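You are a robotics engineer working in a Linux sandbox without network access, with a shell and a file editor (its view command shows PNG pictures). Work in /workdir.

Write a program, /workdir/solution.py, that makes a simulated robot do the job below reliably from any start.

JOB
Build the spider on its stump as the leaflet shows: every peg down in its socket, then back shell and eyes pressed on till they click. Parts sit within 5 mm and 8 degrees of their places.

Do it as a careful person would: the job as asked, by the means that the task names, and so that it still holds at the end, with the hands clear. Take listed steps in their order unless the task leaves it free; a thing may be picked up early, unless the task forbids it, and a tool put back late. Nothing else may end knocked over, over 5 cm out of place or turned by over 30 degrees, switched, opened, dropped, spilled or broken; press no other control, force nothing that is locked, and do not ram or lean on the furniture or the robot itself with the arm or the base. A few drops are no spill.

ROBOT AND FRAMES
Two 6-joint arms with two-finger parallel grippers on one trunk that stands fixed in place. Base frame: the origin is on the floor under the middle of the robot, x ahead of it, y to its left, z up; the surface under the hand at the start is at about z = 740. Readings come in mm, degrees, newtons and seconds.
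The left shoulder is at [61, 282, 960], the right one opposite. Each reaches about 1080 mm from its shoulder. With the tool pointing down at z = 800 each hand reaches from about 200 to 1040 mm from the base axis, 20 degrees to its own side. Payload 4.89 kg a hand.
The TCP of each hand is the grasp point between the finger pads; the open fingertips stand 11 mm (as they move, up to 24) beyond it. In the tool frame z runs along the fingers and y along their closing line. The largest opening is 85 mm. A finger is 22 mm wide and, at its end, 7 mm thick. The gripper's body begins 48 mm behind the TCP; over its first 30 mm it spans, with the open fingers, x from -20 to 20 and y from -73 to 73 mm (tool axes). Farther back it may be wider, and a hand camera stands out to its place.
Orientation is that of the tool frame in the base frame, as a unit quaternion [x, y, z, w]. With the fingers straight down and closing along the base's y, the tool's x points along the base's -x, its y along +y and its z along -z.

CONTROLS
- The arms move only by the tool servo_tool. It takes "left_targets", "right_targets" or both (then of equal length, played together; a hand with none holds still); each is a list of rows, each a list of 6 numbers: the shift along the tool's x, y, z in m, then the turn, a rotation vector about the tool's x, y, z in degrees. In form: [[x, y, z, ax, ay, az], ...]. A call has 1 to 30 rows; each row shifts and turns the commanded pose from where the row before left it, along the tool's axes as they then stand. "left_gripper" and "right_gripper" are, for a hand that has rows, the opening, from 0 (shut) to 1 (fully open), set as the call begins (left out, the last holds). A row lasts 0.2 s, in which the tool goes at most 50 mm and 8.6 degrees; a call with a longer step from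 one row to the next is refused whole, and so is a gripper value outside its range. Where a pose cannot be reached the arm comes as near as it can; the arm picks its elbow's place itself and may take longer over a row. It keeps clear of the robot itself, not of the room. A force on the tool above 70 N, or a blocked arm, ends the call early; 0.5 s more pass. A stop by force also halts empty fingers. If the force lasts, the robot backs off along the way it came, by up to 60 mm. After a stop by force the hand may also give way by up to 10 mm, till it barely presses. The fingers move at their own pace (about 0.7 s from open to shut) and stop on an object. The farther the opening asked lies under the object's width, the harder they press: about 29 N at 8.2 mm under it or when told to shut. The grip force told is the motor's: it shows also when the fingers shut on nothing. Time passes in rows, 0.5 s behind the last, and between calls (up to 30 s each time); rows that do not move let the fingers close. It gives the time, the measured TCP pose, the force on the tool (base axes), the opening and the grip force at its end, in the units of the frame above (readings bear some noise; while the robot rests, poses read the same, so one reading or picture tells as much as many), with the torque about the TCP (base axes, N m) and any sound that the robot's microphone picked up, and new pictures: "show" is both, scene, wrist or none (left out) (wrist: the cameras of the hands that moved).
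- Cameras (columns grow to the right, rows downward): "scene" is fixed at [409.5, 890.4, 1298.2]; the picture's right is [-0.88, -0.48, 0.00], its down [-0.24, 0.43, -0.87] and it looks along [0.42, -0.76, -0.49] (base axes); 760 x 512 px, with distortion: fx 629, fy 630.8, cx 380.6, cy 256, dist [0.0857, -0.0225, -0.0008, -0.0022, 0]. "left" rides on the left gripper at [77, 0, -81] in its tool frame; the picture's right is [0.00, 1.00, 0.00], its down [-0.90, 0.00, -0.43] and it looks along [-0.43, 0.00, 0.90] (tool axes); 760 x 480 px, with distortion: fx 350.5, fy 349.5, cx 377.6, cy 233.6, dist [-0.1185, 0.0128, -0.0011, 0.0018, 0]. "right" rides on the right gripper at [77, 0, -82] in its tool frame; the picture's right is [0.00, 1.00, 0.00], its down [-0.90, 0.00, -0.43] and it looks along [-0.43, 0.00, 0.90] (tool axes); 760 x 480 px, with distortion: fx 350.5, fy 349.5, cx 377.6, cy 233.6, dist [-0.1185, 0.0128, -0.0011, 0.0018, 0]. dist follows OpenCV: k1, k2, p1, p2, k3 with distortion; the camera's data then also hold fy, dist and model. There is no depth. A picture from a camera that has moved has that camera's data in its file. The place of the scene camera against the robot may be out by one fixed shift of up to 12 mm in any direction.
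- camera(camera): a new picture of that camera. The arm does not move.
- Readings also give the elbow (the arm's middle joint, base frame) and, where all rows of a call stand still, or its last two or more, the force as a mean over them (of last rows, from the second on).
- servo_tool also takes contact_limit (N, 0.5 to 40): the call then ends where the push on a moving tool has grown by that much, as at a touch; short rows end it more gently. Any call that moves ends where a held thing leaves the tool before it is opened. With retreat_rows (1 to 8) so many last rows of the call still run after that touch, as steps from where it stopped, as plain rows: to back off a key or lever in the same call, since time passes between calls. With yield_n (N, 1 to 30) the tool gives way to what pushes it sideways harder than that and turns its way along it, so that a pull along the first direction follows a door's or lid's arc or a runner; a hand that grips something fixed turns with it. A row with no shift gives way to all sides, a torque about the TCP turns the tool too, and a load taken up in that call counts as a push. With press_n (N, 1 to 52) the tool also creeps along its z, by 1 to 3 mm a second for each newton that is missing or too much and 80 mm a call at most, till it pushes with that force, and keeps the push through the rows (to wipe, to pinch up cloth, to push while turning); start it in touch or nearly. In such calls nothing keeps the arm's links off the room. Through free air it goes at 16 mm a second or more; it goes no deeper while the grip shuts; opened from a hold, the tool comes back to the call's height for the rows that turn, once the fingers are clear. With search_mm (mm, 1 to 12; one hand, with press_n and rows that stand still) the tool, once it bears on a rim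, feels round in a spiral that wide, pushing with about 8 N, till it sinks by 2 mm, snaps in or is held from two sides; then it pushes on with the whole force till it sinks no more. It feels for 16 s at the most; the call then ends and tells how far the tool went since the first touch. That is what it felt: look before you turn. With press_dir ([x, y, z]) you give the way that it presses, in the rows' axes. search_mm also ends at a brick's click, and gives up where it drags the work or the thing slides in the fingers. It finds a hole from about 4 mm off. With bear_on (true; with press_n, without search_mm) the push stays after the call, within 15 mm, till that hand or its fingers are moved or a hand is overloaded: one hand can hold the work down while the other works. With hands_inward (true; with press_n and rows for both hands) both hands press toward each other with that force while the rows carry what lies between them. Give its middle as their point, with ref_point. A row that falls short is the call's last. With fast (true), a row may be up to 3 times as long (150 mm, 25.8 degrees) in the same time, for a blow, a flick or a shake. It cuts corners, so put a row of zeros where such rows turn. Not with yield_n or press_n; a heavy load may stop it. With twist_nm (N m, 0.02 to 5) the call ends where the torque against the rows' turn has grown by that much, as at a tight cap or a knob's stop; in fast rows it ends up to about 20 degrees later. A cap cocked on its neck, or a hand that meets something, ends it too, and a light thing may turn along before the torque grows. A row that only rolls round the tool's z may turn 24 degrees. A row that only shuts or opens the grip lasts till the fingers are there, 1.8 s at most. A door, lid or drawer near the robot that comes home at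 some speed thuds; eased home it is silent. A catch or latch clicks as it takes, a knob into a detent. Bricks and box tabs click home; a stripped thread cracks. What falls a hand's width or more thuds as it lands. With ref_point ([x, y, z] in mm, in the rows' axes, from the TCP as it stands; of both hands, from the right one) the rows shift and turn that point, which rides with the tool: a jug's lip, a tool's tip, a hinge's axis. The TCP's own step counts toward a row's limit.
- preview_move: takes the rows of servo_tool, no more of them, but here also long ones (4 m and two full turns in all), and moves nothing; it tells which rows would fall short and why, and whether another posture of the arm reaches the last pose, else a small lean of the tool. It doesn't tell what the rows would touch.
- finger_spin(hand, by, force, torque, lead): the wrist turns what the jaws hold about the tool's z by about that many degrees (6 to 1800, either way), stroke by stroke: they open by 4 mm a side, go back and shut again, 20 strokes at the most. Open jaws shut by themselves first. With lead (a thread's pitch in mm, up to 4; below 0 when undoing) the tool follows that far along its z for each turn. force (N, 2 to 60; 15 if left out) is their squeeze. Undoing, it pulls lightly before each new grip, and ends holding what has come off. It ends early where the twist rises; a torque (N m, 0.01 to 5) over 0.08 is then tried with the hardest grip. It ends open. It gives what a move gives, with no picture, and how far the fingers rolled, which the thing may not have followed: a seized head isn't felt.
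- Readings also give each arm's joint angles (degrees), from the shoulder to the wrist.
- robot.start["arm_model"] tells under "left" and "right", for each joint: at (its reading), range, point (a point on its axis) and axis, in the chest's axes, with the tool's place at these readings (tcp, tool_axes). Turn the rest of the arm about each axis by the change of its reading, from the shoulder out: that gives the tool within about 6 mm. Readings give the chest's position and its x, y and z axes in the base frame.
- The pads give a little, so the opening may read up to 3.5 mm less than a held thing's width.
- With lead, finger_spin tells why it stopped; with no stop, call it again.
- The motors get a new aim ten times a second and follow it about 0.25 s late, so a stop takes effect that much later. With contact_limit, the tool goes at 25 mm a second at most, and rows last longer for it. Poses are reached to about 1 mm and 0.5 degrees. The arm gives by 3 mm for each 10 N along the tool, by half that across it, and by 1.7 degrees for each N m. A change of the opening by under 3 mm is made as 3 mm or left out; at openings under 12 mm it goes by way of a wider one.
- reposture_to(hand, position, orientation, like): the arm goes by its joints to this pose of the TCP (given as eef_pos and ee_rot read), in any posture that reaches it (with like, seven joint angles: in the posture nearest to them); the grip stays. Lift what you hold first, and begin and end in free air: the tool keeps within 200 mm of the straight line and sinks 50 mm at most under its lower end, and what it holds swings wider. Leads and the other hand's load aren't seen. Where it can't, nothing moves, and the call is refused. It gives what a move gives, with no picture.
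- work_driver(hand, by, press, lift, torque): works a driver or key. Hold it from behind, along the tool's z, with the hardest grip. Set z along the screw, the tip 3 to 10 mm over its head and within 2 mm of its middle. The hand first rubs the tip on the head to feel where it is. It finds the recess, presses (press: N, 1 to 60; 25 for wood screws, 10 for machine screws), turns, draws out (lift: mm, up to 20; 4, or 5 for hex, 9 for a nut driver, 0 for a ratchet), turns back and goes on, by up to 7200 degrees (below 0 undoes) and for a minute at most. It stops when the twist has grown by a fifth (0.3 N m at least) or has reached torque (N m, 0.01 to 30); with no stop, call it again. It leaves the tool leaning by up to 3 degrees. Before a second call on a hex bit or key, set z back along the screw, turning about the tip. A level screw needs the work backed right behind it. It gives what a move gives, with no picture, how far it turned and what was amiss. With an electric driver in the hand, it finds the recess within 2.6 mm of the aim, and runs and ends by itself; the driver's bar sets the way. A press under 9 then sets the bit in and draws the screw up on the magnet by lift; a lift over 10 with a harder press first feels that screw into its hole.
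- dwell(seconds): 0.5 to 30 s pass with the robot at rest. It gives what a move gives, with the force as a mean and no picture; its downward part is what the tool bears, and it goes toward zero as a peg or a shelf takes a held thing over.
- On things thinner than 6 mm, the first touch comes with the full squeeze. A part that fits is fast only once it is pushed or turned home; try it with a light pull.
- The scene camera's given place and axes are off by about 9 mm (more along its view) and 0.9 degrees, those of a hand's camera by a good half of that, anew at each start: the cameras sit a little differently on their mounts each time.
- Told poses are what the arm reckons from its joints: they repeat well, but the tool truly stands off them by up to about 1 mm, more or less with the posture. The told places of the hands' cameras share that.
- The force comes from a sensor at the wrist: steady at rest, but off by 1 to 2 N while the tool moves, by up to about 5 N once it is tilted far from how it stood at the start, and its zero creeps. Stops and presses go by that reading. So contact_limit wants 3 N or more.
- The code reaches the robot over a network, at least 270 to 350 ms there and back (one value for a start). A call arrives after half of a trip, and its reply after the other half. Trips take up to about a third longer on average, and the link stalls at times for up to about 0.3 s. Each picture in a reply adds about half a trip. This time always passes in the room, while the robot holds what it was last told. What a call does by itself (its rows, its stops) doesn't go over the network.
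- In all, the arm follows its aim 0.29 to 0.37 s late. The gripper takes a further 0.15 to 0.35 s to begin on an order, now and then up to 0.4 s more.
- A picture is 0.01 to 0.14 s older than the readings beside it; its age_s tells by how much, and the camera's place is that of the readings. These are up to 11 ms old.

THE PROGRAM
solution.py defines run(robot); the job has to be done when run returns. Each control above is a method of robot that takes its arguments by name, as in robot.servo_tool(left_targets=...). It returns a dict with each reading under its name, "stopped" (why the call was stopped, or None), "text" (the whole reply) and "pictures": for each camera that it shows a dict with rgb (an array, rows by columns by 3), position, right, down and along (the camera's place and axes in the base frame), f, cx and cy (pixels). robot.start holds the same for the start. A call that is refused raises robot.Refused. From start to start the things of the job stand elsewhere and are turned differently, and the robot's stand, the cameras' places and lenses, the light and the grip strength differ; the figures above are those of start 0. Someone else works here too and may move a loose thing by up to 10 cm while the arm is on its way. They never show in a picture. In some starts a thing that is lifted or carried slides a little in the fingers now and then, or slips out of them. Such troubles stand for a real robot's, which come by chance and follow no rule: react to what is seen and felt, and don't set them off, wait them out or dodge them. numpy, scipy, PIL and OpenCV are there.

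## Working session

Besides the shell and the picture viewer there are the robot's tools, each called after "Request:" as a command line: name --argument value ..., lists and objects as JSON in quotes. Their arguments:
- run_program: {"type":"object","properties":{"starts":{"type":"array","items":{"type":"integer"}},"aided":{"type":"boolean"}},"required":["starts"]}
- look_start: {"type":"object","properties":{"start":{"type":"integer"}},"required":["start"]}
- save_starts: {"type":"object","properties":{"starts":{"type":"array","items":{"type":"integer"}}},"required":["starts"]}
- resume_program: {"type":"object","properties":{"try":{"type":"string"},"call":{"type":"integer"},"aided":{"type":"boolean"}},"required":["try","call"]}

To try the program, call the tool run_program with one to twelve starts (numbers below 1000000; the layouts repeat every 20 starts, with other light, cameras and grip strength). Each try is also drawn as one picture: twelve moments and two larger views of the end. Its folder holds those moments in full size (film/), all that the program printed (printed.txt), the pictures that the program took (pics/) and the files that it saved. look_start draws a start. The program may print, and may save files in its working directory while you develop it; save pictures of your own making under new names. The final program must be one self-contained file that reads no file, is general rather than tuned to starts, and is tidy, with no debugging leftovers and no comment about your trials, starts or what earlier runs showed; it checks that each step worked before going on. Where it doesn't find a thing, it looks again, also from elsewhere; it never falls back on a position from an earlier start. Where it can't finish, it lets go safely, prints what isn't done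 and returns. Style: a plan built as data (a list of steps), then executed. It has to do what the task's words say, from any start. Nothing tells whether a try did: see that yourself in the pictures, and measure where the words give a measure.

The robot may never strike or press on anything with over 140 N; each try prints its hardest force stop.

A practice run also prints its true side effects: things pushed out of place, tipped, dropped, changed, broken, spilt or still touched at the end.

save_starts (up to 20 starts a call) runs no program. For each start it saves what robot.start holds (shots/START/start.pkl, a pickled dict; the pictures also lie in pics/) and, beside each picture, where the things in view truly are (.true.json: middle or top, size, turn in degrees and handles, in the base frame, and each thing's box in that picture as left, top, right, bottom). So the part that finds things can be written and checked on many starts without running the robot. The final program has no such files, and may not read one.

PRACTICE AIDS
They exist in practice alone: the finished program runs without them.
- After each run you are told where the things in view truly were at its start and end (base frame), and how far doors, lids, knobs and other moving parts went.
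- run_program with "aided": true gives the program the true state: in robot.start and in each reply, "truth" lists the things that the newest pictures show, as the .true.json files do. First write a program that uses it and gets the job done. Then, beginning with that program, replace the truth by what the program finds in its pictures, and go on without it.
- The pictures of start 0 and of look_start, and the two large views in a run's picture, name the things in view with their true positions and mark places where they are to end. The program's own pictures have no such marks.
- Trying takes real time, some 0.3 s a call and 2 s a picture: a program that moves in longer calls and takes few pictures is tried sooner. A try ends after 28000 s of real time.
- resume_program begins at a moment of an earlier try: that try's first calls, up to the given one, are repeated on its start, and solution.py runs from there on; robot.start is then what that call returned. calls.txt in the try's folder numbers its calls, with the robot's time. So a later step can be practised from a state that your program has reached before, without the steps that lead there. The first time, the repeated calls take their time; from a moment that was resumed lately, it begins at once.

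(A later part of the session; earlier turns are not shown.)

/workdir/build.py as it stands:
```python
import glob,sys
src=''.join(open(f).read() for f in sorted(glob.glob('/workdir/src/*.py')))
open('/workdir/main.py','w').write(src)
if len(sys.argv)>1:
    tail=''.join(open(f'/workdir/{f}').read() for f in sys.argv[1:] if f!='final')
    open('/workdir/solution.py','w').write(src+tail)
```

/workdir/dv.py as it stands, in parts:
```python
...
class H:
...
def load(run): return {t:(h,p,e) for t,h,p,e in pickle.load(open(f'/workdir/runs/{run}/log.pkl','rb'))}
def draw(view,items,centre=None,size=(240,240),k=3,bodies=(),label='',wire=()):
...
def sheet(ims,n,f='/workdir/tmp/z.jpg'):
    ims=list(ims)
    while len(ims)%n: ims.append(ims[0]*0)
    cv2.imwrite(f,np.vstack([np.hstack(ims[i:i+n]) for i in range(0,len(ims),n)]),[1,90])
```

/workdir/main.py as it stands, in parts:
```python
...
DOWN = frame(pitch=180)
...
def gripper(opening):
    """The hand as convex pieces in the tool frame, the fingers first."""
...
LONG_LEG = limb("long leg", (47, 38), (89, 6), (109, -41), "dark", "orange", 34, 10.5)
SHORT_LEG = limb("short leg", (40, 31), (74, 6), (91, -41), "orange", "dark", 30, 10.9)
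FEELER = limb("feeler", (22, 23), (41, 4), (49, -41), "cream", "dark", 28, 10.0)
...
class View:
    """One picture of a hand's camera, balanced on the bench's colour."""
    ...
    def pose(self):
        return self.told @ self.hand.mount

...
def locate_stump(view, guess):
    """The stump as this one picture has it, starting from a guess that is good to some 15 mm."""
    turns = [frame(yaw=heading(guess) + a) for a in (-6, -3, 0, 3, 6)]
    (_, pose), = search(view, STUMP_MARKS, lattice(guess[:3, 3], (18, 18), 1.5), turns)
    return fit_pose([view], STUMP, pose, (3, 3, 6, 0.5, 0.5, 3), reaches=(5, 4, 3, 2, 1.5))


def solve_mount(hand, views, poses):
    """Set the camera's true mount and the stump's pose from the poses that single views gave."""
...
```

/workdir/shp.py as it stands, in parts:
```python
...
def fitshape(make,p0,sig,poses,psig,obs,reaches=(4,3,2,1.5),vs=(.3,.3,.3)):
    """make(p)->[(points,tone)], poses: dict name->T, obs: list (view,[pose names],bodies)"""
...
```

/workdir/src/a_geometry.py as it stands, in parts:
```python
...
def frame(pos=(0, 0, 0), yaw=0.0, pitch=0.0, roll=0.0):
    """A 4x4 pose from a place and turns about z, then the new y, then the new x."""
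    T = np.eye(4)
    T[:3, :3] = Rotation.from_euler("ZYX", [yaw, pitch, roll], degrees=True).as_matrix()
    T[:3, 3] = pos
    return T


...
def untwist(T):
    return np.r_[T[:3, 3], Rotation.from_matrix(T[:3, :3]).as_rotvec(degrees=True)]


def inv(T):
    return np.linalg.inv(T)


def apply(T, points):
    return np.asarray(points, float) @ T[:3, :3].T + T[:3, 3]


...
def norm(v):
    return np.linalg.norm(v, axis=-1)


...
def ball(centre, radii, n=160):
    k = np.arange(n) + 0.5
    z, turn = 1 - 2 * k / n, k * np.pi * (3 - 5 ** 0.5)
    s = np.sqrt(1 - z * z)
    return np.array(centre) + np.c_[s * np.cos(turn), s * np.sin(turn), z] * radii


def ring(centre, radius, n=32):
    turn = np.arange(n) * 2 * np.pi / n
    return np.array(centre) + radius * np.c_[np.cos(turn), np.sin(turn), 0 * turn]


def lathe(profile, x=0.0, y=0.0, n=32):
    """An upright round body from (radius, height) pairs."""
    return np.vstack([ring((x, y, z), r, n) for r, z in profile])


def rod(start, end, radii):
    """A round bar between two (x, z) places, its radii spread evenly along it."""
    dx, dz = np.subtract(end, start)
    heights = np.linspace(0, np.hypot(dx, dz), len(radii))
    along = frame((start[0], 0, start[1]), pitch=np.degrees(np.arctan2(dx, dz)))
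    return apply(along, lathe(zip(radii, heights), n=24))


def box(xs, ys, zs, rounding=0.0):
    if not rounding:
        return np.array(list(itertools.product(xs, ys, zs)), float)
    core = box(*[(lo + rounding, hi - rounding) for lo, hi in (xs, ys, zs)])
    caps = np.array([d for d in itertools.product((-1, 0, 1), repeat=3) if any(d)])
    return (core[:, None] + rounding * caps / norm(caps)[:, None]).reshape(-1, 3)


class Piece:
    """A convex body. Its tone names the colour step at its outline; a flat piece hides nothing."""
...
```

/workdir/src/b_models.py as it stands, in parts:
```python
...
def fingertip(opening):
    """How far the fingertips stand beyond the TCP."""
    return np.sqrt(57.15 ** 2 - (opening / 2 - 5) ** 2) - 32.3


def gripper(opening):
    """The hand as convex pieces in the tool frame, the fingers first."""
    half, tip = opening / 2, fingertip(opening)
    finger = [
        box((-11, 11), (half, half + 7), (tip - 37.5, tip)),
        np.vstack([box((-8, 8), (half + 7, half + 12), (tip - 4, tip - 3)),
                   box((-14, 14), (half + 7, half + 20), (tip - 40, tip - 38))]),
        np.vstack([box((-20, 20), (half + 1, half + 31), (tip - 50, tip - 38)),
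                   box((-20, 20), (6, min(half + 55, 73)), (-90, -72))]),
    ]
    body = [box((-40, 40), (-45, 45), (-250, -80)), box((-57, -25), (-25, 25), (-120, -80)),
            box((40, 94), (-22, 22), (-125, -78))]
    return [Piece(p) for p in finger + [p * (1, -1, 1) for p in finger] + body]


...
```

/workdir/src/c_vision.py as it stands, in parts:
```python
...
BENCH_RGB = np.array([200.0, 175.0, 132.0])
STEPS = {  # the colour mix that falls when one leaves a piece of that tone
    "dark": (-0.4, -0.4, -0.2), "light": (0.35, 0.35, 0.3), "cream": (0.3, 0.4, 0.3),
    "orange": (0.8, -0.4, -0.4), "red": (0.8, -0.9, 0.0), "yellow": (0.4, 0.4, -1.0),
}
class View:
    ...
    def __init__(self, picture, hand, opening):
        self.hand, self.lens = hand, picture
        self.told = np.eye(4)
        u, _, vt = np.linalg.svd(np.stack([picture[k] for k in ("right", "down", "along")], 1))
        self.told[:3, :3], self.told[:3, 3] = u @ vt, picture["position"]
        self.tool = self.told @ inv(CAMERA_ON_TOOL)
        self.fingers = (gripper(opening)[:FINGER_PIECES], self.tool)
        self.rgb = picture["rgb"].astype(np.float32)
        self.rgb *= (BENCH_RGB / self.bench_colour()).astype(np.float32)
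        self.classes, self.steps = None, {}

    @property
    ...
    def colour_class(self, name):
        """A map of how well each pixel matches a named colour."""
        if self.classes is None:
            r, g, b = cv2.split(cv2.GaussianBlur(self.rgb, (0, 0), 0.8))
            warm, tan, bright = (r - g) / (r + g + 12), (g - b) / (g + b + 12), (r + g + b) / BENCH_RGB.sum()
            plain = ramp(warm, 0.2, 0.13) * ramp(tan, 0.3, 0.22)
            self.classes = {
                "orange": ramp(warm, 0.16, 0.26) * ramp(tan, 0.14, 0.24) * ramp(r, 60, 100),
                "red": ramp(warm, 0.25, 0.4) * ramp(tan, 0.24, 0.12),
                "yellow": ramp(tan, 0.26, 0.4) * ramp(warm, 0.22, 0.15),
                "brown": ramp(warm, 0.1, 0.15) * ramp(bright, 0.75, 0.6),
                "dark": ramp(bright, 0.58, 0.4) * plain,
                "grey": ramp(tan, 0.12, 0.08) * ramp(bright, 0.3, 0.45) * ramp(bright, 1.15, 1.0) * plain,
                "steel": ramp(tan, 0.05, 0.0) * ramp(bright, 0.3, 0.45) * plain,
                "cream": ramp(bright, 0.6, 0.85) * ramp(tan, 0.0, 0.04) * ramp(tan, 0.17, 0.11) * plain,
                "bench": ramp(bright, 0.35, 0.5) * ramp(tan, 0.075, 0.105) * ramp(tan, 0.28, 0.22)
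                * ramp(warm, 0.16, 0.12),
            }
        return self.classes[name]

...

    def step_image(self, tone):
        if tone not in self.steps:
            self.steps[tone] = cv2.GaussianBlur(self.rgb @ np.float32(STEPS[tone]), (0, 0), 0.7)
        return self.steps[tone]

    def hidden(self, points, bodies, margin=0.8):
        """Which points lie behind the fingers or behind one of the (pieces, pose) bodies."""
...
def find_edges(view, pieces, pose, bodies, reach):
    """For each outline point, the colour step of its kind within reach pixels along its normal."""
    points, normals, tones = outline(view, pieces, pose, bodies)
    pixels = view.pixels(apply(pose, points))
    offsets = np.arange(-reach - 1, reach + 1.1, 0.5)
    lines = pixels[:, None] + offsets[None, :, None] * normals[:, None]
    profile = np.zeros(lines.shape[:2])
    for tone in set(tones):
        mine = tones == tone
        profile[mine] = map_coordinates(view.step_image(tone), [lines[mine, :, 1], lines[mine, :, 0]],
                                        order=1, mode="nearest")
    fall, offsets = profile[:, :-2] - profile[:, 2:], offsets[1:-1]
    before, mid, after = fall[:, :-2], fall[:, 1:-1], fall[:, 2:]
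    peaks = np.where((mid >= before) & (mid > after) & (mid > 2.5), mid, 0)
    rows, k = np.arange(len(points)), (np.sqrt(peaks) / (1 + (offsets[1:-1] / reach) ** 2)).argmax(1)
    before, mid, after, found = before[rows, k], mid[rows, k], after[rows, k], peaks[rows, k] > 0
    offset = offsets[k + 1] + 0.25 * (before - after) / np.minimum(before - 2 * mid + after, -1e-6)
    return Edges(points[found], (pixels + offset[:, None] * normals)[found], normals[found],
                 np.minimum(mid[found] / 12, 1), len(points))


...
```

```bash
cd /workdir && cat > t5.py <<'E'
from shp import *
import sys
L=load('007_start7');M=pickle.load(open('tmp/m7.pkl','rb'));h={k:H(untwist(v[0])) for k,v in M.items()}
V=lambda t:View(L[t][1],h[L[t][0]],L[t][2]['w'])
Y=76.3
def mk(tone,joint):
    def make(p):
        hip,knee,ankle,foot=p[6:8],p[8:10],p[10:12],p[12:14]
        return [(box((-p[0],p[0]),(-p[1],p[1]),(0,p[2]),0.6),tone),(box((-p[3],p[3]),(-p[4],p[4]),(-p[5],0.5),.6),tone),
         (rod(hip,knee,p[14:18]),tone),(rod(knee,ankle,p[18:22]),tone),(rod(ankle,foot,p[22:26]),tone),
         (ball((knee[0],0,knee[1]),p[26],400),joint),(ball((ankle[0],0,ankle[1]),p[27],400),joint)]
    return make
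spec={'long':(LONG_LEG,'dark','orange',(47,38),(88,6),(108,-41),(270,360),(47,34)),'short':(SHORT_LEG,'orange','dark',(40,31),(73,6),(90,-41),(225,315),(40,30)),'feeler':(FEELER,'cream','dark',(22,23),(40,4),(49,-41),(180,),(22,28))}
rack=[Piece(box((769,792),(Y+165,Y+375),(740,782)))]
allp=[(spec[n][0].pieces,frame((779,Y+y,782),pitch=1)) for n in spec for y in spec[n][6]]+[([Piece(ball((830,Y+430,794.5),(35,24,22)))],np.eye(4))]
out={};ims=[]
for n,(K,tone,joint,knee,ankle,foot,ys,g) in spec.items():
    p0=np.r_[6.5,5,6.5,4.5,3.5,11,5.5,5.5,knee,ankle,foot,3.4,4.9,5.4,5.2,5.2,5.1,4.7,4,3.6,3.5,2.9,1.7,6,4.5]
    sig=np.r_[[1]*6,[3]*8,[1]*14]
    poses={y:frame((779,Y+y,782),pitch=1) for y in ys};psig={y:[2,1,1,1,1,1] for y in ys}
    tool=V(n+'held').tool;poses['held']=tool@DOWN@frame((-g[0]-1,0,-g[1]),pitch=1);psig['held']=[3,2,3,2,2,2]
    poses['side']=poses['held'].copy();psig['side']=[3,3,3,2,2,2]
    obs=[]
    for i in range(17):
        v=V(f'rack{i}')
        for y in ys:
            if norm(v.pose[:3,3]-[800,Y+y,790])<230:
                obs.append((v,[y],[(rack,np.eye(4))]+[b for b in allp if abs(b[1][1,3]-Y-y)>5]))
    fg=[(gripper(10.5)[:6],tool)]
    obs+=[(V(n+'held'),['held'],[]),(V(n+'side'),['side'],fg),(V(n+'side2'),['side'],fg)]
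    p,P,at,sd=fitshape(mk(tone,joint),p0,sig,poses,psig,obs,(5,4,3,2,1.5))
    print(n,'\n block',p[:6],'\n joints',p[6:14],'\n radii',p[14:],'\n sd',sd);[print('  ',k,untwist(T),untwist(inv(tool@DOWN)@T)) for k,T in P.items()]
    out[n]=p
    pcs=[Piece(a,b) for a,b in mk(tone,joint)(p)]
    for j in(1,len(obs)-3,len(obs)-2):
        v,ks,b=obs[j];ims.append(draw(v,[(pcs,at(ks[0],j))],apply(at(ks[0],j),[35,0,10]),(300,220),2,b))
sheet(ims,3);pickle.dump(out,open('tmp/limbs.pkl','wb'))
E
time python3 t5.py
```

```text
reach 5 5252 med 0.22 in 0.9
reach 4 5551 med 0.207 in 0.92
reach 3 5462 med 0.203 in 0.92
reach 2 5413 med 0.191 in 0.94
reach 1.5 5332 med 0.187 in 0.95
long 
 block [ 6.47  4.98  6.64  3.95  4.17 11.57] 
 joints [  5.6    4.68  45.17  37.9   86.     7.37 108.03 -38.83] 
 radii [3.47 4.79 5.3  5.17 5.22 5.47 5.11 3.88 3.95 3.84 3.29 2.   6.32 5.1 ] 
 sd [0.05 0.04 0.15 0.2  0.32 0.23 0.09 0.15 0.26 0.35 0.11 0.64 0.35 0.83 0.05 0.03 0.03 0.06 0.09 0.04 0.04 0.07 0.15 0.07 0.06 0.1  0.03 0.04]
   270 [779.81 346.21 782.46  -0.09   0.82  -0.12] [  20.53  196.5  -146.39   -0.12    0.96   -0.17]
   360 [780.01 436.31 782.56  -0.07   0.83  -0.12] [  20.8   286.59 -146.35   -0.11    0.96   -0.16]
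   held [711.87 149.58 895.52  -0.01   0.87  -0.21] [-47.3   -0.01 -33.05  -0.04   1.    -0.25]
   side [712.17 149.25 895.16   0.4   -0.03  -0.09] [-47.    -0.34 -33.41   0.36   0.1   -0.14]
reach 5 4117 med 0.206 in 0.93
reach 4 4289 med 0.198 in 0.95
reach 3 4340 med 0.195 in 0.95
reach 2 4301 med 0.186 in 0.96
reach 1.5 4289 med 0.184 in 0.96
short 
 block [ 6.47  4.91  6.75  4.92  3.32 11.55] 
 joints [  6.     5.22  37.63  29.9   71.68   5.61  89.7  -38.3 ] 
 radii [3.62 4.85 5.4  5.15 5.23 5.51 5.15 3.92 4.22 3.9  3.37 2.09 6.26 4.96] 
 sd [0.05 0.04 0.15 0.19 0.3  0.27 0.24 0.22 0.22 0.31 0.1  0.56 0.36 0.76 0.06 0.04 0.04 0.1  0.12 0.05 0.04 0.08 0.16 0.08 0.07 0.11 0.04 0.04]
   225 [779.88 301.27 782.46  -0.05   0.88  -0.11] [  20.34  151.46 -147.24    0.26    0.77   -0.07]
   315 [779.98 391.3  782.51  -0.08   0.88  -0.16] [  20.39  241.5  -146.7     0.23    0.77   -0.12]
   held [719.71 150.98 902.26   0.4    1.38  -0.59] [-39.98   0.5  -28.36   0.71   1.27  -0.56]
   side [719.44 150.57 902.87   0.8    0.85  -0.43] [-40.24   0.08 -27.76   1.11   0.74  -0.4 ]
reach 5 1071 med 0.309 in 0.78
reach 4 1019 med 0.277 in 0.82
reach 3 1007 med 0.258 in 0.86
reach 2 941 med 0.222 in 0.89
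reach 1.5 917 med 0.204 in 0.91
feeler 
 block [ 6.44  4.93  6.94  4.5   3.5  11.  ] 
 joints [  7.51   6.73  20.97  22.14  39.65   4.    49.78 -40.8 ] 
 radii [4.15 4.91 5.08 5.06 5.07 5.23 4.93 3.7  4.19 4.   3.39 2.13 5.61 4.56] 
 sd [0.08 0.05 0.3  1.   1.   1.   0.23 0.36 0.27 0.39 0.19 0.6  0.85 2.42 0.14 0.1  0.14 0.62 0.31 0.12 0.1  0.23 0.33 0.14 0.16 0.4  0.08 0.1 ]
   180 [779.81 256.23 782.36   0.03   1.22  -0.29] [  19.47  105.57 -147.32    0.3     1.09   -0.21]
   held [739.02 151.83 903.46   0.53   1.13  -0.93] [-21.45   0.53 -26.82   0.81   1.01  -0.85]
   side [738.49 150.56 904.16  -0.43   1.35  -0.25] [-21.98  -0.74 -26.13  -0.15   1.22  -0.17]
real	0m13.894s
user	0m15.730s
sys	0m0.176s
```

View /workdir/tmp/z.jpg

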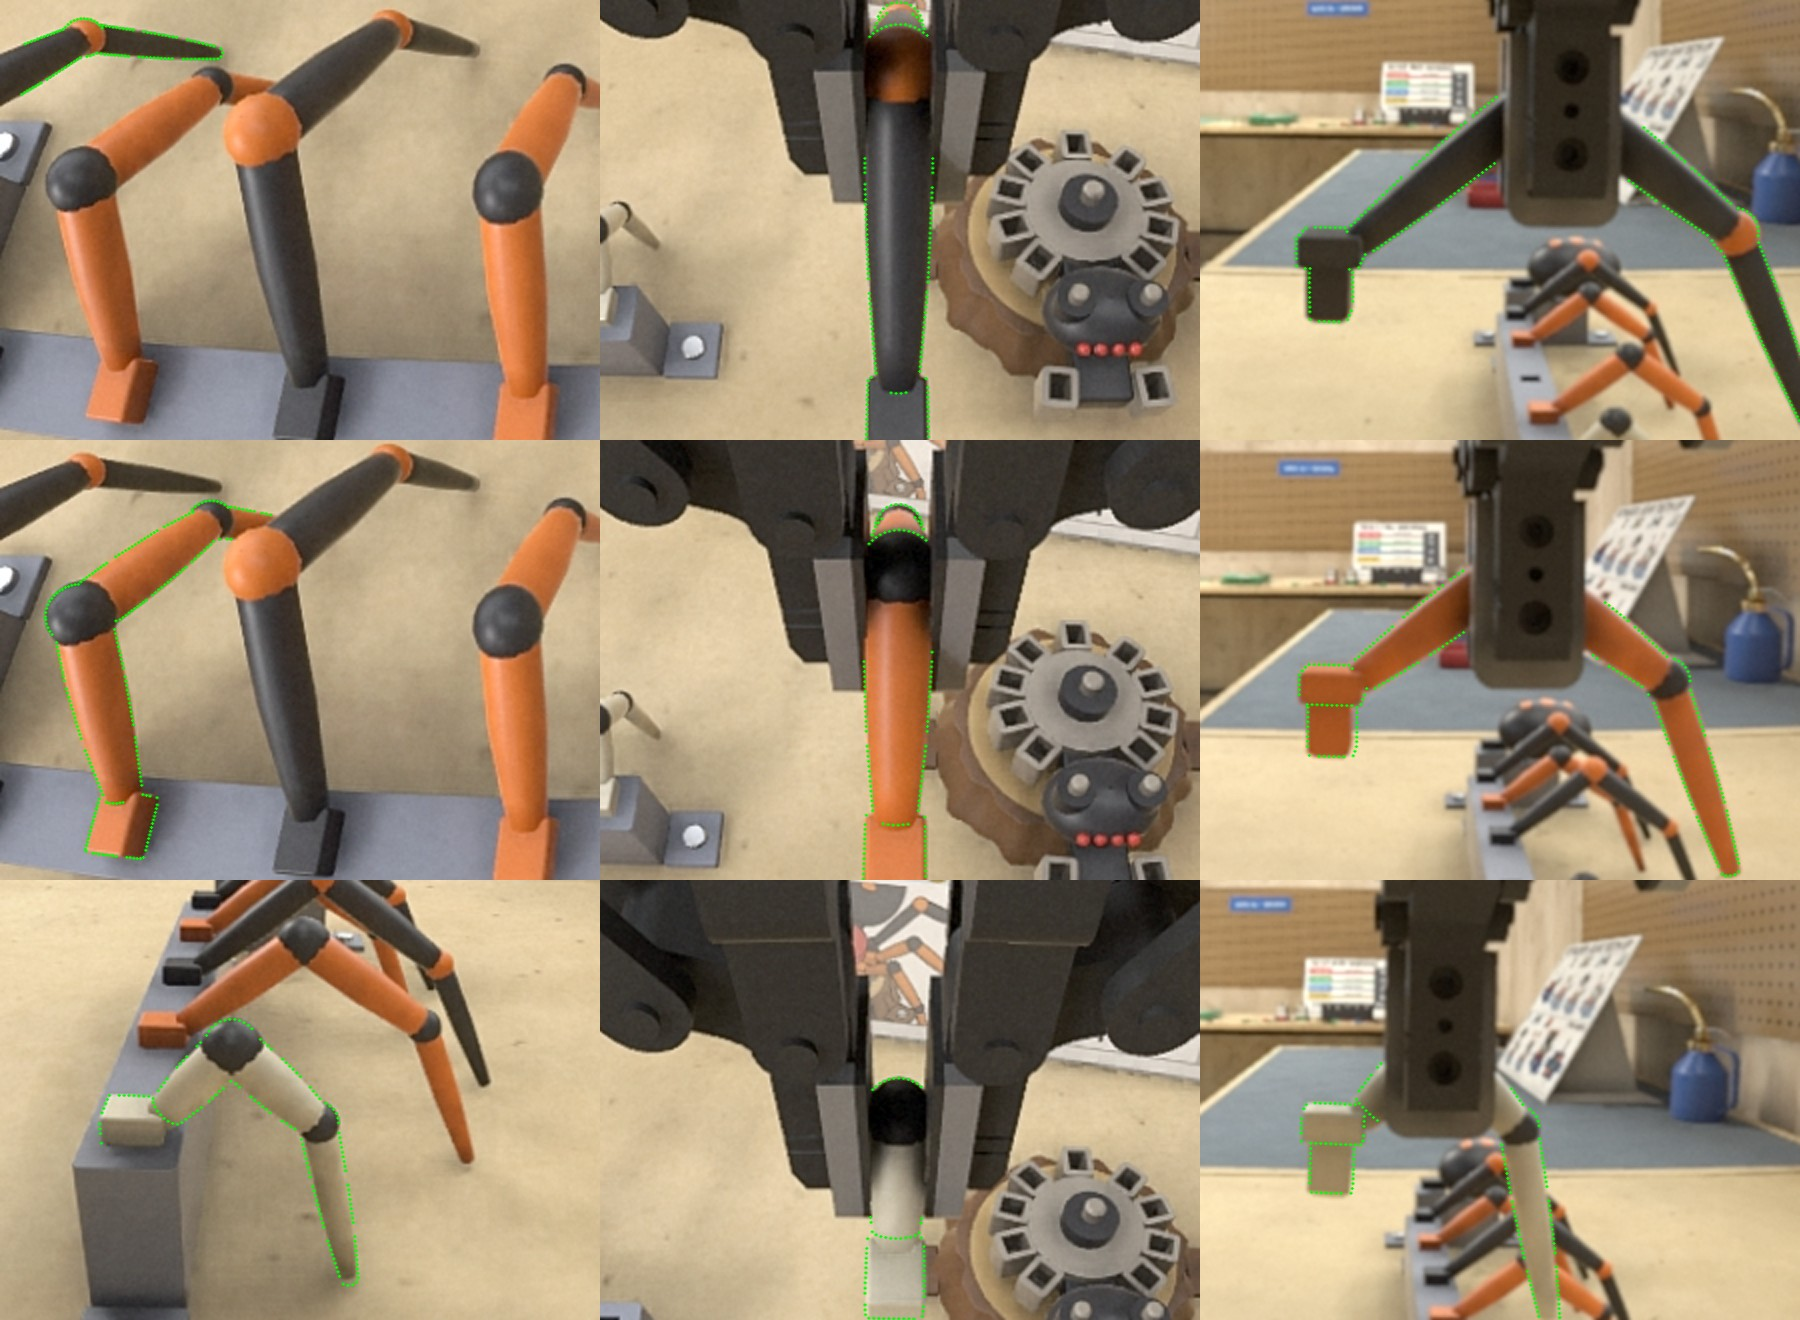

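```bash
cd /workdir && cat > t6.py <<'E'
from shp import *
L=load('007_start7');M=pickle.load(open('tmp/m7.pkl','rb'));h={k:H(untwist(v[0])) for k,v in M.items()}
V=lambda t:View(L[t][1],h[L[t][0]],L[t][2]['w'])
ims=[draw(V(f'shell{i}'),[],(644,-152,755),(160,160),3,label=f'shell{i}') for i in(0,1,2,4)]
ims+=[draw(V('eye0'),[],(770,-410,748),(60,60),8,label='eye0')]
L2=load('006_start3');print(list(L2))
for t in L2:
    if t.startswith(('eye','shell')): 
        v=View(L2[t][1],H(),L2[t][2]['w'] if isinstance(L2[t][2],dict) and 'w' in L2[t][2] else 85);ims.append(draw(v,[],apply(v.tool,[0,0,22]),(160,160),3,label=t))
sheet(ims,5)
E
python3 t6.py
```

```text
['ovleft', 'ovright', 'calleft0', 'calleft1', 'calleft2', 'calleft3', 'calleft4', 'calright0', 'calright1', 'calright2', 'calright3', 'calright4', '0pre', '0closed', '0above', '0after', '1pre', '1closed', '1above', '1after', '2pre', '2closed', '2above', '2after', '3pre', '3closed', '3above', '3after', '4pre', '4closed', '4above', '4after', '5pre', '5closed', '5above', '5after', '6pre', '6closed', '6above', '6after', '7pre', '7closed', '7above', '7after', '8pre', '8closed', '8above', '8after', '9pre', '9closed', '9above', '9after', '10pre', '10closed', '10above', '10after', 'shell0look', 'shell0pre', 'shell0closed', 'shell0above', 'shell0touch', 'shell0pressed', 'shell0after', 'eye1look', 'eye1pre', 'eye1closed', 'eye1above', 'eye1touch', 'eye1pressed', 'eye1after', 'eye2look', 'eye2pre', 'eye2closed', 'eye2above', 'eye2touch', 'eye2pressed', 'eye2after']
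```

View /workdir/tmp/z.jpg

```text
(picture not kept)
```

```bash
cd /workdir && python3 - <<'E'
import re
s=open('src/c_vision.py').read()
old=s[s.index("    profile = np.zeros(lines.shape[:2])"):s.index("    before, mid, after = fall[:, :-2]")]
new='''    profile = np.stack([map_coordinates(channel, [lines[..., 1], lines[..., 0]], order=1, mode="nearest")
                        for channel in view.channels], -1)
    change, offsets = profile[:, :-2] - profile[:, 2:], offsets[1:-1]
    fall = 0.6 * norm(change)
    for tone in set(tones) & set(STEPS):
        fall[tones == tone] = change[tones == tone] @ STEPS[tone]
'''
s=s.replace(old,new)
s=s.replace('''    def step_image(self, tone):
        if tone not in self.steps:
            self.steps[tone] = cv2.GaussianBlur(self.rgb @ np.float32(STEPS[tone]), (0, 0), 0.7)
        return self.steps[tone]

''','')
s=s.replace("        self.classes, self.steps = None, {}\n","        self.channels = cv2.split(cv2.GaussianBlur(self.rgb, (0, 0), 0.7))\n        self.classes = None\n")
s=s.replace("r, g, b = cv2.split(cv2.GaussianBlur(self.rgb, (0, 0), 0.8))","r, g, b = self.channels")
s=s.replace('''STEPS = {  # the colour mix that falls when one leaves a piece of that tone
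    "dark": (-0.4, -0.4, -0.2), "light": (0.35, 0.35, 0.3), "cream": (0.3, 0.4, 0.3),
''','''STEPS = {  # the colour mix that falls when one leaves a piece of that tone; for other tones any change counts
    "dark": (-0.4, -0.4, -0.2), "light": (0.35, 0.35, 0.3),
''')
open('src/c_vision.py','w').write(s)
E
python3 build.py
sed -i 's/p0=np.r_\[6.5,5,6.5,4.5,3.5,11,5.5,5.5/p0=np.r_[6.5,5,7,4.5,3.5,11,6,5.5/; s/sig=np.r_\[\[1\]\*6/sig=np.r_[[.01]*6/; s/frame((779,Y+y,782),pitch=1)/frame((779.9,Y+y,782.1),pitch=.9)/g' t5.py; python3 t5.py | grep -v reach
cat > t7.py <<'E'
from shp import *
L=load('007_start7');M=pickle.load(open('tmp/m7.pkl','rb'));h={k:H(untwist(v[0])) for k,v in M.items()}
V=lambda t:View(L[t][1],h[L[t][0]],L[t][2]['w'])
Y=76.3;ims=[]
def abd(p):
    return [(box((-6.5,p[0]),(-p[1],p[1]),(0,p[2]),0.6),'dark'),(box((-4.5,4.5),(-3.5,3.5),(-11,.5),.6),'dark'),(ball((p[3],0,p[4]),p[5:8],1500),'dark')]+[(ring((p[8+4*i],0,p[9+4*i]),np.array([p[10+4*i],p[11+4*i],0])),'orange') for i in range(0)]
p0=np.r_[11.5,5.5,6.5,40,12,35,24,24];sig=[1,1,1,3,3,3,3,3]
tool=V('abdheld').tool
poses={'r':frame((789.9,Y+430,782.1)),'h':tool@DOWN@frame((-41,0,-16)),'s':tool@DOWN@frame((-41,0,-16))};psig={'r':[2,1,.3,1,.5,1],'h':[3,2,3,2,2,2],'s':[3,3,3,2,2,2]}
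stand=[([Piece(box((779,803),(Y+419,Y+441),(740,782)))],np.eye(4))]
obs=[(V(f'rack{i}'),['r'],stand) for i in range(11,17)]+[(V('abdpre'),['r'],stand),(V('abdheld'),['h'],[]),(V('abdside'),['s'],[(gripper(47.5)[:6],tool)])]
p,P,at,sd=fitshape(abd,p0,sig,poses,psig,obs,(6,4,3,2,1.5));print(p,sd,[untwist(T) for T in P.values()],untwist(inv(tool@DOWN)@P['h']))
pcs=[Piece(a,b) for a,b in abd(p)]
for j in(1,3,7,8):
    v,ks,b=obs[j];ims.append(draw(v,[(pcs,at(ks[0],j))],apply(at(ks[0],j),[30,0,10]),(240,240),2,b))
def shell(p):
    return [(lathe([(p[0],0),(p[0],p[1]),(p[2],p[3])],n=64),'red'),(lathe([(p[2],p[3]),(p[2],p[4]),(p[5],p[6]),(p[7],p[8]),(1,p[9])],n=48),'red')]
obs=[(V(f'shell{i}'),['r'],[]) for i in range(5)]
p,P,at,sd=fitshape(shell,np.r_[26,8,13,13,24,10,27.5,6,29.3,30],[1,2,1,2,2,1,1,1,1,1],{'r':frame((644,-152,740))},{'r':[3,3,2,.1,.1,.01]},obs,(6,4,3,2,1.5));print(p,sd,untwist(P['r']))
pcs=[Piece(a,b) for a,b in shell(p)]
for j in(1,2):
    v,ks,b=obs[j];ims.append(draw(v,[(pcs,at(ks[0],j))],apply(at(ks[0],j),[0,0,10]),(160,160),3,b))
def eye(p):
    return [(lathe([(p[0],0),(p[0],p[1]),(p[2],p[3]),(p[4],p[5])],n=48),'yellow'),(ring((0,0,p[6]),p[7]),'dark')]
obs=[(V('eye0'),['r'],[])];poses={'r':frame((770,-410,740))};psig={'r':[3,3,1,.1,.1,.01]}
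L3=load('006_start3');h3=H();vs=[View(L3[f'calright{i}'][1],h3,85) for i in range(5)];solve_mount(h3,vs,[locate_stump(v,frame((826,-24,782)))[0] for v in vs]);print(untwist(h3.mount),[L3[t][0] for t in('eye1pre','eye1above','eye2above')])
for t in('eye1above','eye2above','eye2touch'):
    v=View(L3[t][1],h3,15);obs.append((v,[t],[]));poses[t]=v.tool@DOWN@frame((0,0,-27));psig[t]=[3,1,1,1,1,.01]
p,P,at,sd=fitshape(eye,np.r_[7.5,10,6,13.5,3,15.5,15.8,2.7],[.1,2,1,1,1,1,.5,1],poses,psig,obs,(6,4,3,2,1.5));print(p,sd,untwist(P['r']),[untwist(inv(o[0].tool@DOWN)@P[o[1][0]]) for o in obs[1:]])
pcs=[Piece(a,b) for a,b in eye(p)]
for j in(0,1):
    v,ks,b=obs[j];ims.append(draw(v,[(pcs,at(ks[0],j))],apply(at(ks[0],j),[0,0,8]),(80,80),6,b))
sheet(ims,4)
E
python3 t7.py | grep -v reach
```

```text
long 
 block [ 6.5  5.   7.   4.5  3.5 11. ] 
 joints [  5.59   5.05  45.15  38.28  86.     7.75 108.01 -38.43] 
 radii [3.48 4.79 5.3  5.17 5.22 5.47 5.11 3.88 3.95 3.84 3.28 2.   6.32 5.1 ] 
 sd [0.01 0.01 0.01 0.01 0.01 0.01 0.09 0.11 0.27 0.35 0.1  0.66 0.36 0.85 0.05 0.03 0.03 0.06 0.09 0.04 0.04 0.07 0.15 0.07 0.06 0.1  0.03 0.04]
   270 [779.81 346.21 782.1   -0.09   0.82  -0.13] [  20.53  196.49 -146.75   -0.13    0.95   -0.17]
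   360 [780.02 436.31 782.19  -0.07   0.83  -0.12] [  20.8   286.59 -146.72   -0.11    0.96   -0.16]
   held [711.78 149.59 895.27   0.     0.9   -0.21] [-47.39  -0.   -33.3   -0.03   1.04  -0.26]
   side [711.94 148.77 894.83   0.52  -0.05  -0.  ] [-47.23  -0.83 -33.74   0.48   0.08  -0.05]
short 
 block [ 6.5  5.   7.   4.5  3.5 11. ] 
 joints [  7.75   6.94  37.62  30.25  71.66   5.92  89.67 -38.05] 
 radii [3.81 4.96 5.38 5.17 5.23 5.51 5.14 3.93 4.2  3.9  3.37 2.08 6.26 4.96] 
 sd [0.01 0.01 0.01 0.01 0.01 0.01 0.18 0.16 0.22 0.3  0.09 0.57 0.38 0.78 0.05 0.04 0.04 0.11 0.12 0.05 0.04 0.08 0.17 0.08 0.07 0.11 0.04 0.04]
   225 [779.9  301.27 782.13  -0.02   0.86  -0.11] [  20.37  151.47 -147.57    0.28    0.74   -0.07]
   315 [780.   391.29 782.17  -0.09   0.85  -0.15] [  20.41  241.49 -147.04    0.22    0.74   -0.11]
   held [719.8  150.95 901.76   0.32   1.28  -0.57] [-39.89   0.47 -28.87   0.63   1.17  -0.53]
   side [719.39 150.48 902.47   0.86   0.74  -0.4 ] [-40.29  -0.   -28.16   1.17   0.63  -0.36]
feeler 
 block [ 6.5  5.   7.   4.5  3.5 11. ] 
 joints [  5.68   4.95  20.92  22.21  39.6    4.28  49.38 -38.85] 
 radii [3.61 4.79 5.13 4.59 5.18 5.19 4.91 3.68 3.34 3.8  3.16 2.06 5.69 4.56] 
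 sd [0.01 0.01 0.01 0.01 0.01 0.01 0.17 0.22 0.23 0.26 0.12 0.44 0.46 0.62 0.15 0.08 0.1  0.44 0.26 0.1  0.1  0.2  0.29 0.13 0.11 0.13 0.06 0.06]
   180 [779.84 256.26 782.25   0.04   1.48  -0.27] [  19.5   105.6  -147.43    0.32    1.35   -0.19]
   held [737.78 151.68 904.61   0.29   1.97  -0.74] [-22.69   0.37 -25.67   0.57   1.85  -0.66]
   side [738.17 150.37 904.06   0.07   1.34  -0.18] [-22.29  -0.94 -26.22   0.34   1.22  -0.1 ]
[11.44  5.03  6.65 40.7  14.06 34.61 23.78 21.59] [0.8  0.04 0.24 0.12 0.24 0.07 0.04 0.13] [array([789.18, 506.23, 782.22,   0.13,   0.34,  -0.09]), array([716.81, 150.12, 911.02,  -0.67,  -1.14,  -0.79]), array([716.03, 152.3 , 912.45,   1.55,   0.44,  -0.93])] [-40.92   0.13 -17.03  -0.98  -1.07  -0.72]
[26.    7.54 11.49 13.   24.66  9.15 27.45  5.81 28.79 30.  ] [0.06 0.16 0.13 2.   0.27 0.32 0.26 0.94 0.41 1.  ] [ 643.48 -152.15  741.68   -0.     -0.      0.  ]
[-4.68  0.1  10.19  0.01  0.34 -0.38] ['right', 'right', 'right']
[ 7.43 10.03  5.87 13.61  3.   15.5  15.91  2.75] [0.08 0.6  0.33 0.47 1.   1.   0.23 0.05] [ 770.2  -409.94  739.5     0.     -0.     -0.  ] [array([  1.43,   0.05, -26.32,   0.02,   0.17,  -0.  ]), array([  2.18,  -0.  , -26.94,  -0.07,  -0.15,   0.  ]), array([  2.1 ,  -0.  , -26.89,  -0.07,  -0.03,  -0.  ])]
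```

View /workdir/tmp/z.jpg

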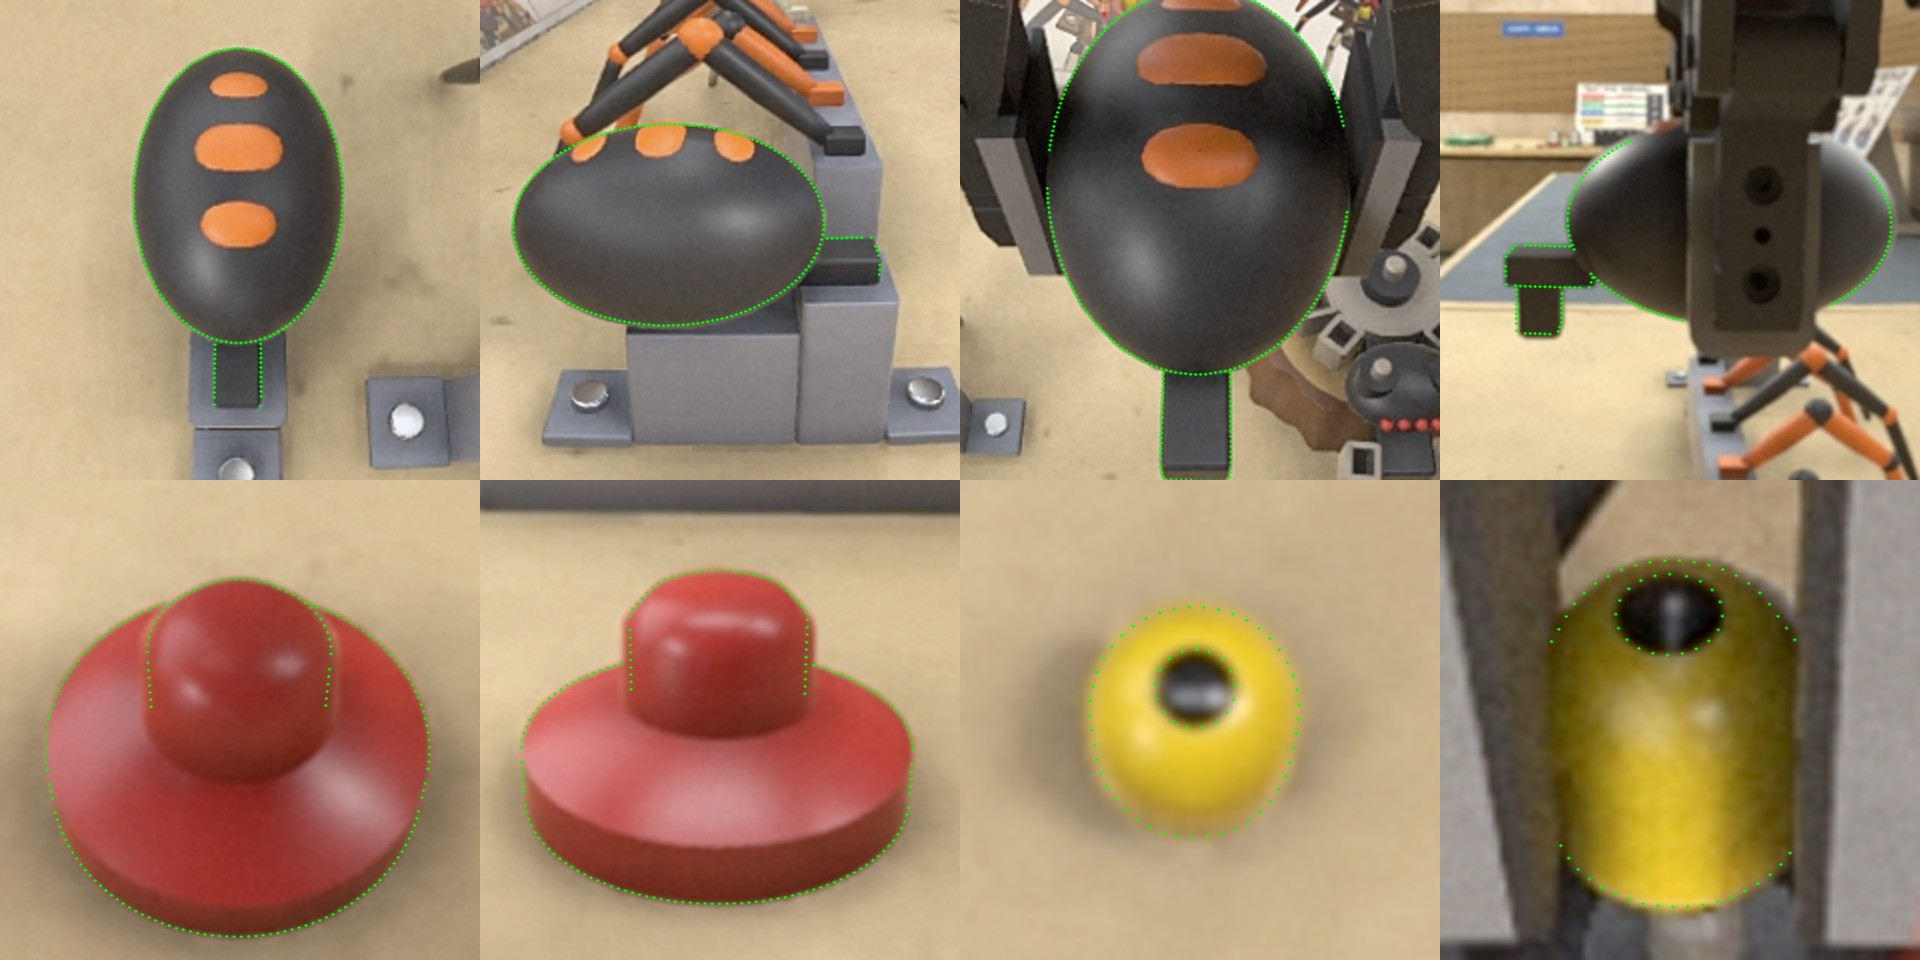

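```bash
cd /workdir && python3 - <<'E'
s=open('src/b_models.py').read()
s=s.replace("return np.sqrt(57.15 ** 2 - (opening / 2 - 5) ** 2) - 32.3","return np.sqrt(57.5 ** 2 - (opening / 2 - 5.7) ** 2) - 33.6")
old=s[s.index("    finger = [\n"):s.index("    body = [box")]
new='''    finger = [
        box((-11, 11), (half, half + 7.5), (tip - 37.5, tip)),
        np.vstack([box((-7.5, 7.5), (half + 7, half + 11), (tip - 5, tip - 4)),
                   box((-7.5, 7.5), (half + 7, half + 19), (tip - 40, tip - 38))]),
        np.vstack([box((-14, 14), (half + 4, half + 31), (tip - 56, tip - 46)),
                   box((-19.5, 19.5), (half + 2, half + 13), (tip - 48, tip - 39)),
                   box((-19.5, 19.5), (7, 55 + 0.42 * half), (-88, -72))]),
    ]
'''
s=s.replace(old,new)
open('src/b_models.py','w').write(s)
E
python3 build.py
cat > t8.py <<'E'
from shp import *
L=load('007_start7');M=pickle.load(open('tmp/m7.pkl','rb'));h={k:H(untwist(v[0])) for k,v in M.items()}
V=lambda t:View(L[t][1],h[L[t][0]],L[t][2]['w'])
Y=76.3;ims=[]
def spot(x,a,b):
    p=ring((x,0,0),np.array([a,b,0]));p[:,2]=14.3+21.7*np.sqrt(1-((p[:,0]-40.5)/34.7)**2-(p[:,1]/23.8)**2)+0.1
    return p
def abd(p):
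    return [(box((-6.5,11.5),(-5,5),(0,7),0.6),'dark'),(box((-4.5,4.5),(-3.5,3.5),(-11,.5),.6),'dark'),(ball((p[0],0,p[1]),p[2:5],1500),'dark')]+[(spot(*p[5+3*i:8+3*i])+[0,0,p[14]],'orange') for i in range(3)]
p0=np.r_[40.5,14.3,34.7,23.8,21.7,25,4.3,7.3,42,4.8,8.5,58,3.8,6,.5];sig=[1]*5+[2]*9+[.01]
tool=V('abdheld').tool
poses={'r':frame((789.4,Y+430,782.1)),'h':tool@DOWN@frame((-41,0,-17)),'s':tool@DOWN@frame((-41,0,-16))};psig={'r':[2,1,.3,1,.5,1],'h':[3,2,3,2,2,2],'s':[3,3,3,2,2,2]}
stand=[([Piece(box((779,803),(Y+419,Y+441),(740,781)))],np.eye(4))]
obs=[(V(f'rack{i}'),['r'],stand) for i in range(11,17)]+[(V('abdpre'),['r'],stand),(V('abdheld'),['h'],[]),(V('abdside'),['s'],[(gripper(47.5)[:6],tool)])]
p,P,at,sd=fitshape(abd,p0,sig,poses,psig,obs,(6,4,3,2,1.5));print(p,sd,[untwist(T) for T in P.values()],untwist(inv(tool@DOWN)@P['h']))
pcs=[Piece(a,b) for a,b in abd(p)]
for j in(1,7):
    v,ks,b=obs[j];ims.append(draw(v,[(pcs,at(ks[0],j))],apply(at(ks[0],j),[30,0,10]),(380,240),2,b))
for t in('longside','longside2'):
    tool=V('longheld').tool;ims.append(draw(V(t),[],None,(760,480),1,wire=[(gripper(10.8),tool)]))
for t in('longheld','abdheld','longpre','rack0'):
    v=V(t);ims.append(draw(v,[],None,(760,480),1,wire=[v.fingers]))
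sheet(ims,2)
E
python3 t8.py | grep -v reach
```

```text
[40.62 14.72 34.6  23.76 21.68 25.82  4.29  7.33 41.42  5.42  8.48 58.    3.8   6.    0.5 ] [0.1  0.11 0.06 0.04 0.13 0.12 0.05 0.07 1.35 1.41 1.83 2.   2.   2.   0.01] [array([789.16, 506.23, 782.  ,  -0.08,   0.84,  -0.14]), array([715.96, 150.22, 912.08,   0.33,   0.49,  -0.62]), array([715.9 , 152.53, 912.13,   1.62,   0.67,  -1.56])] [-41.76   0.23 -15.96   0.02   0.56  -0.56]
```

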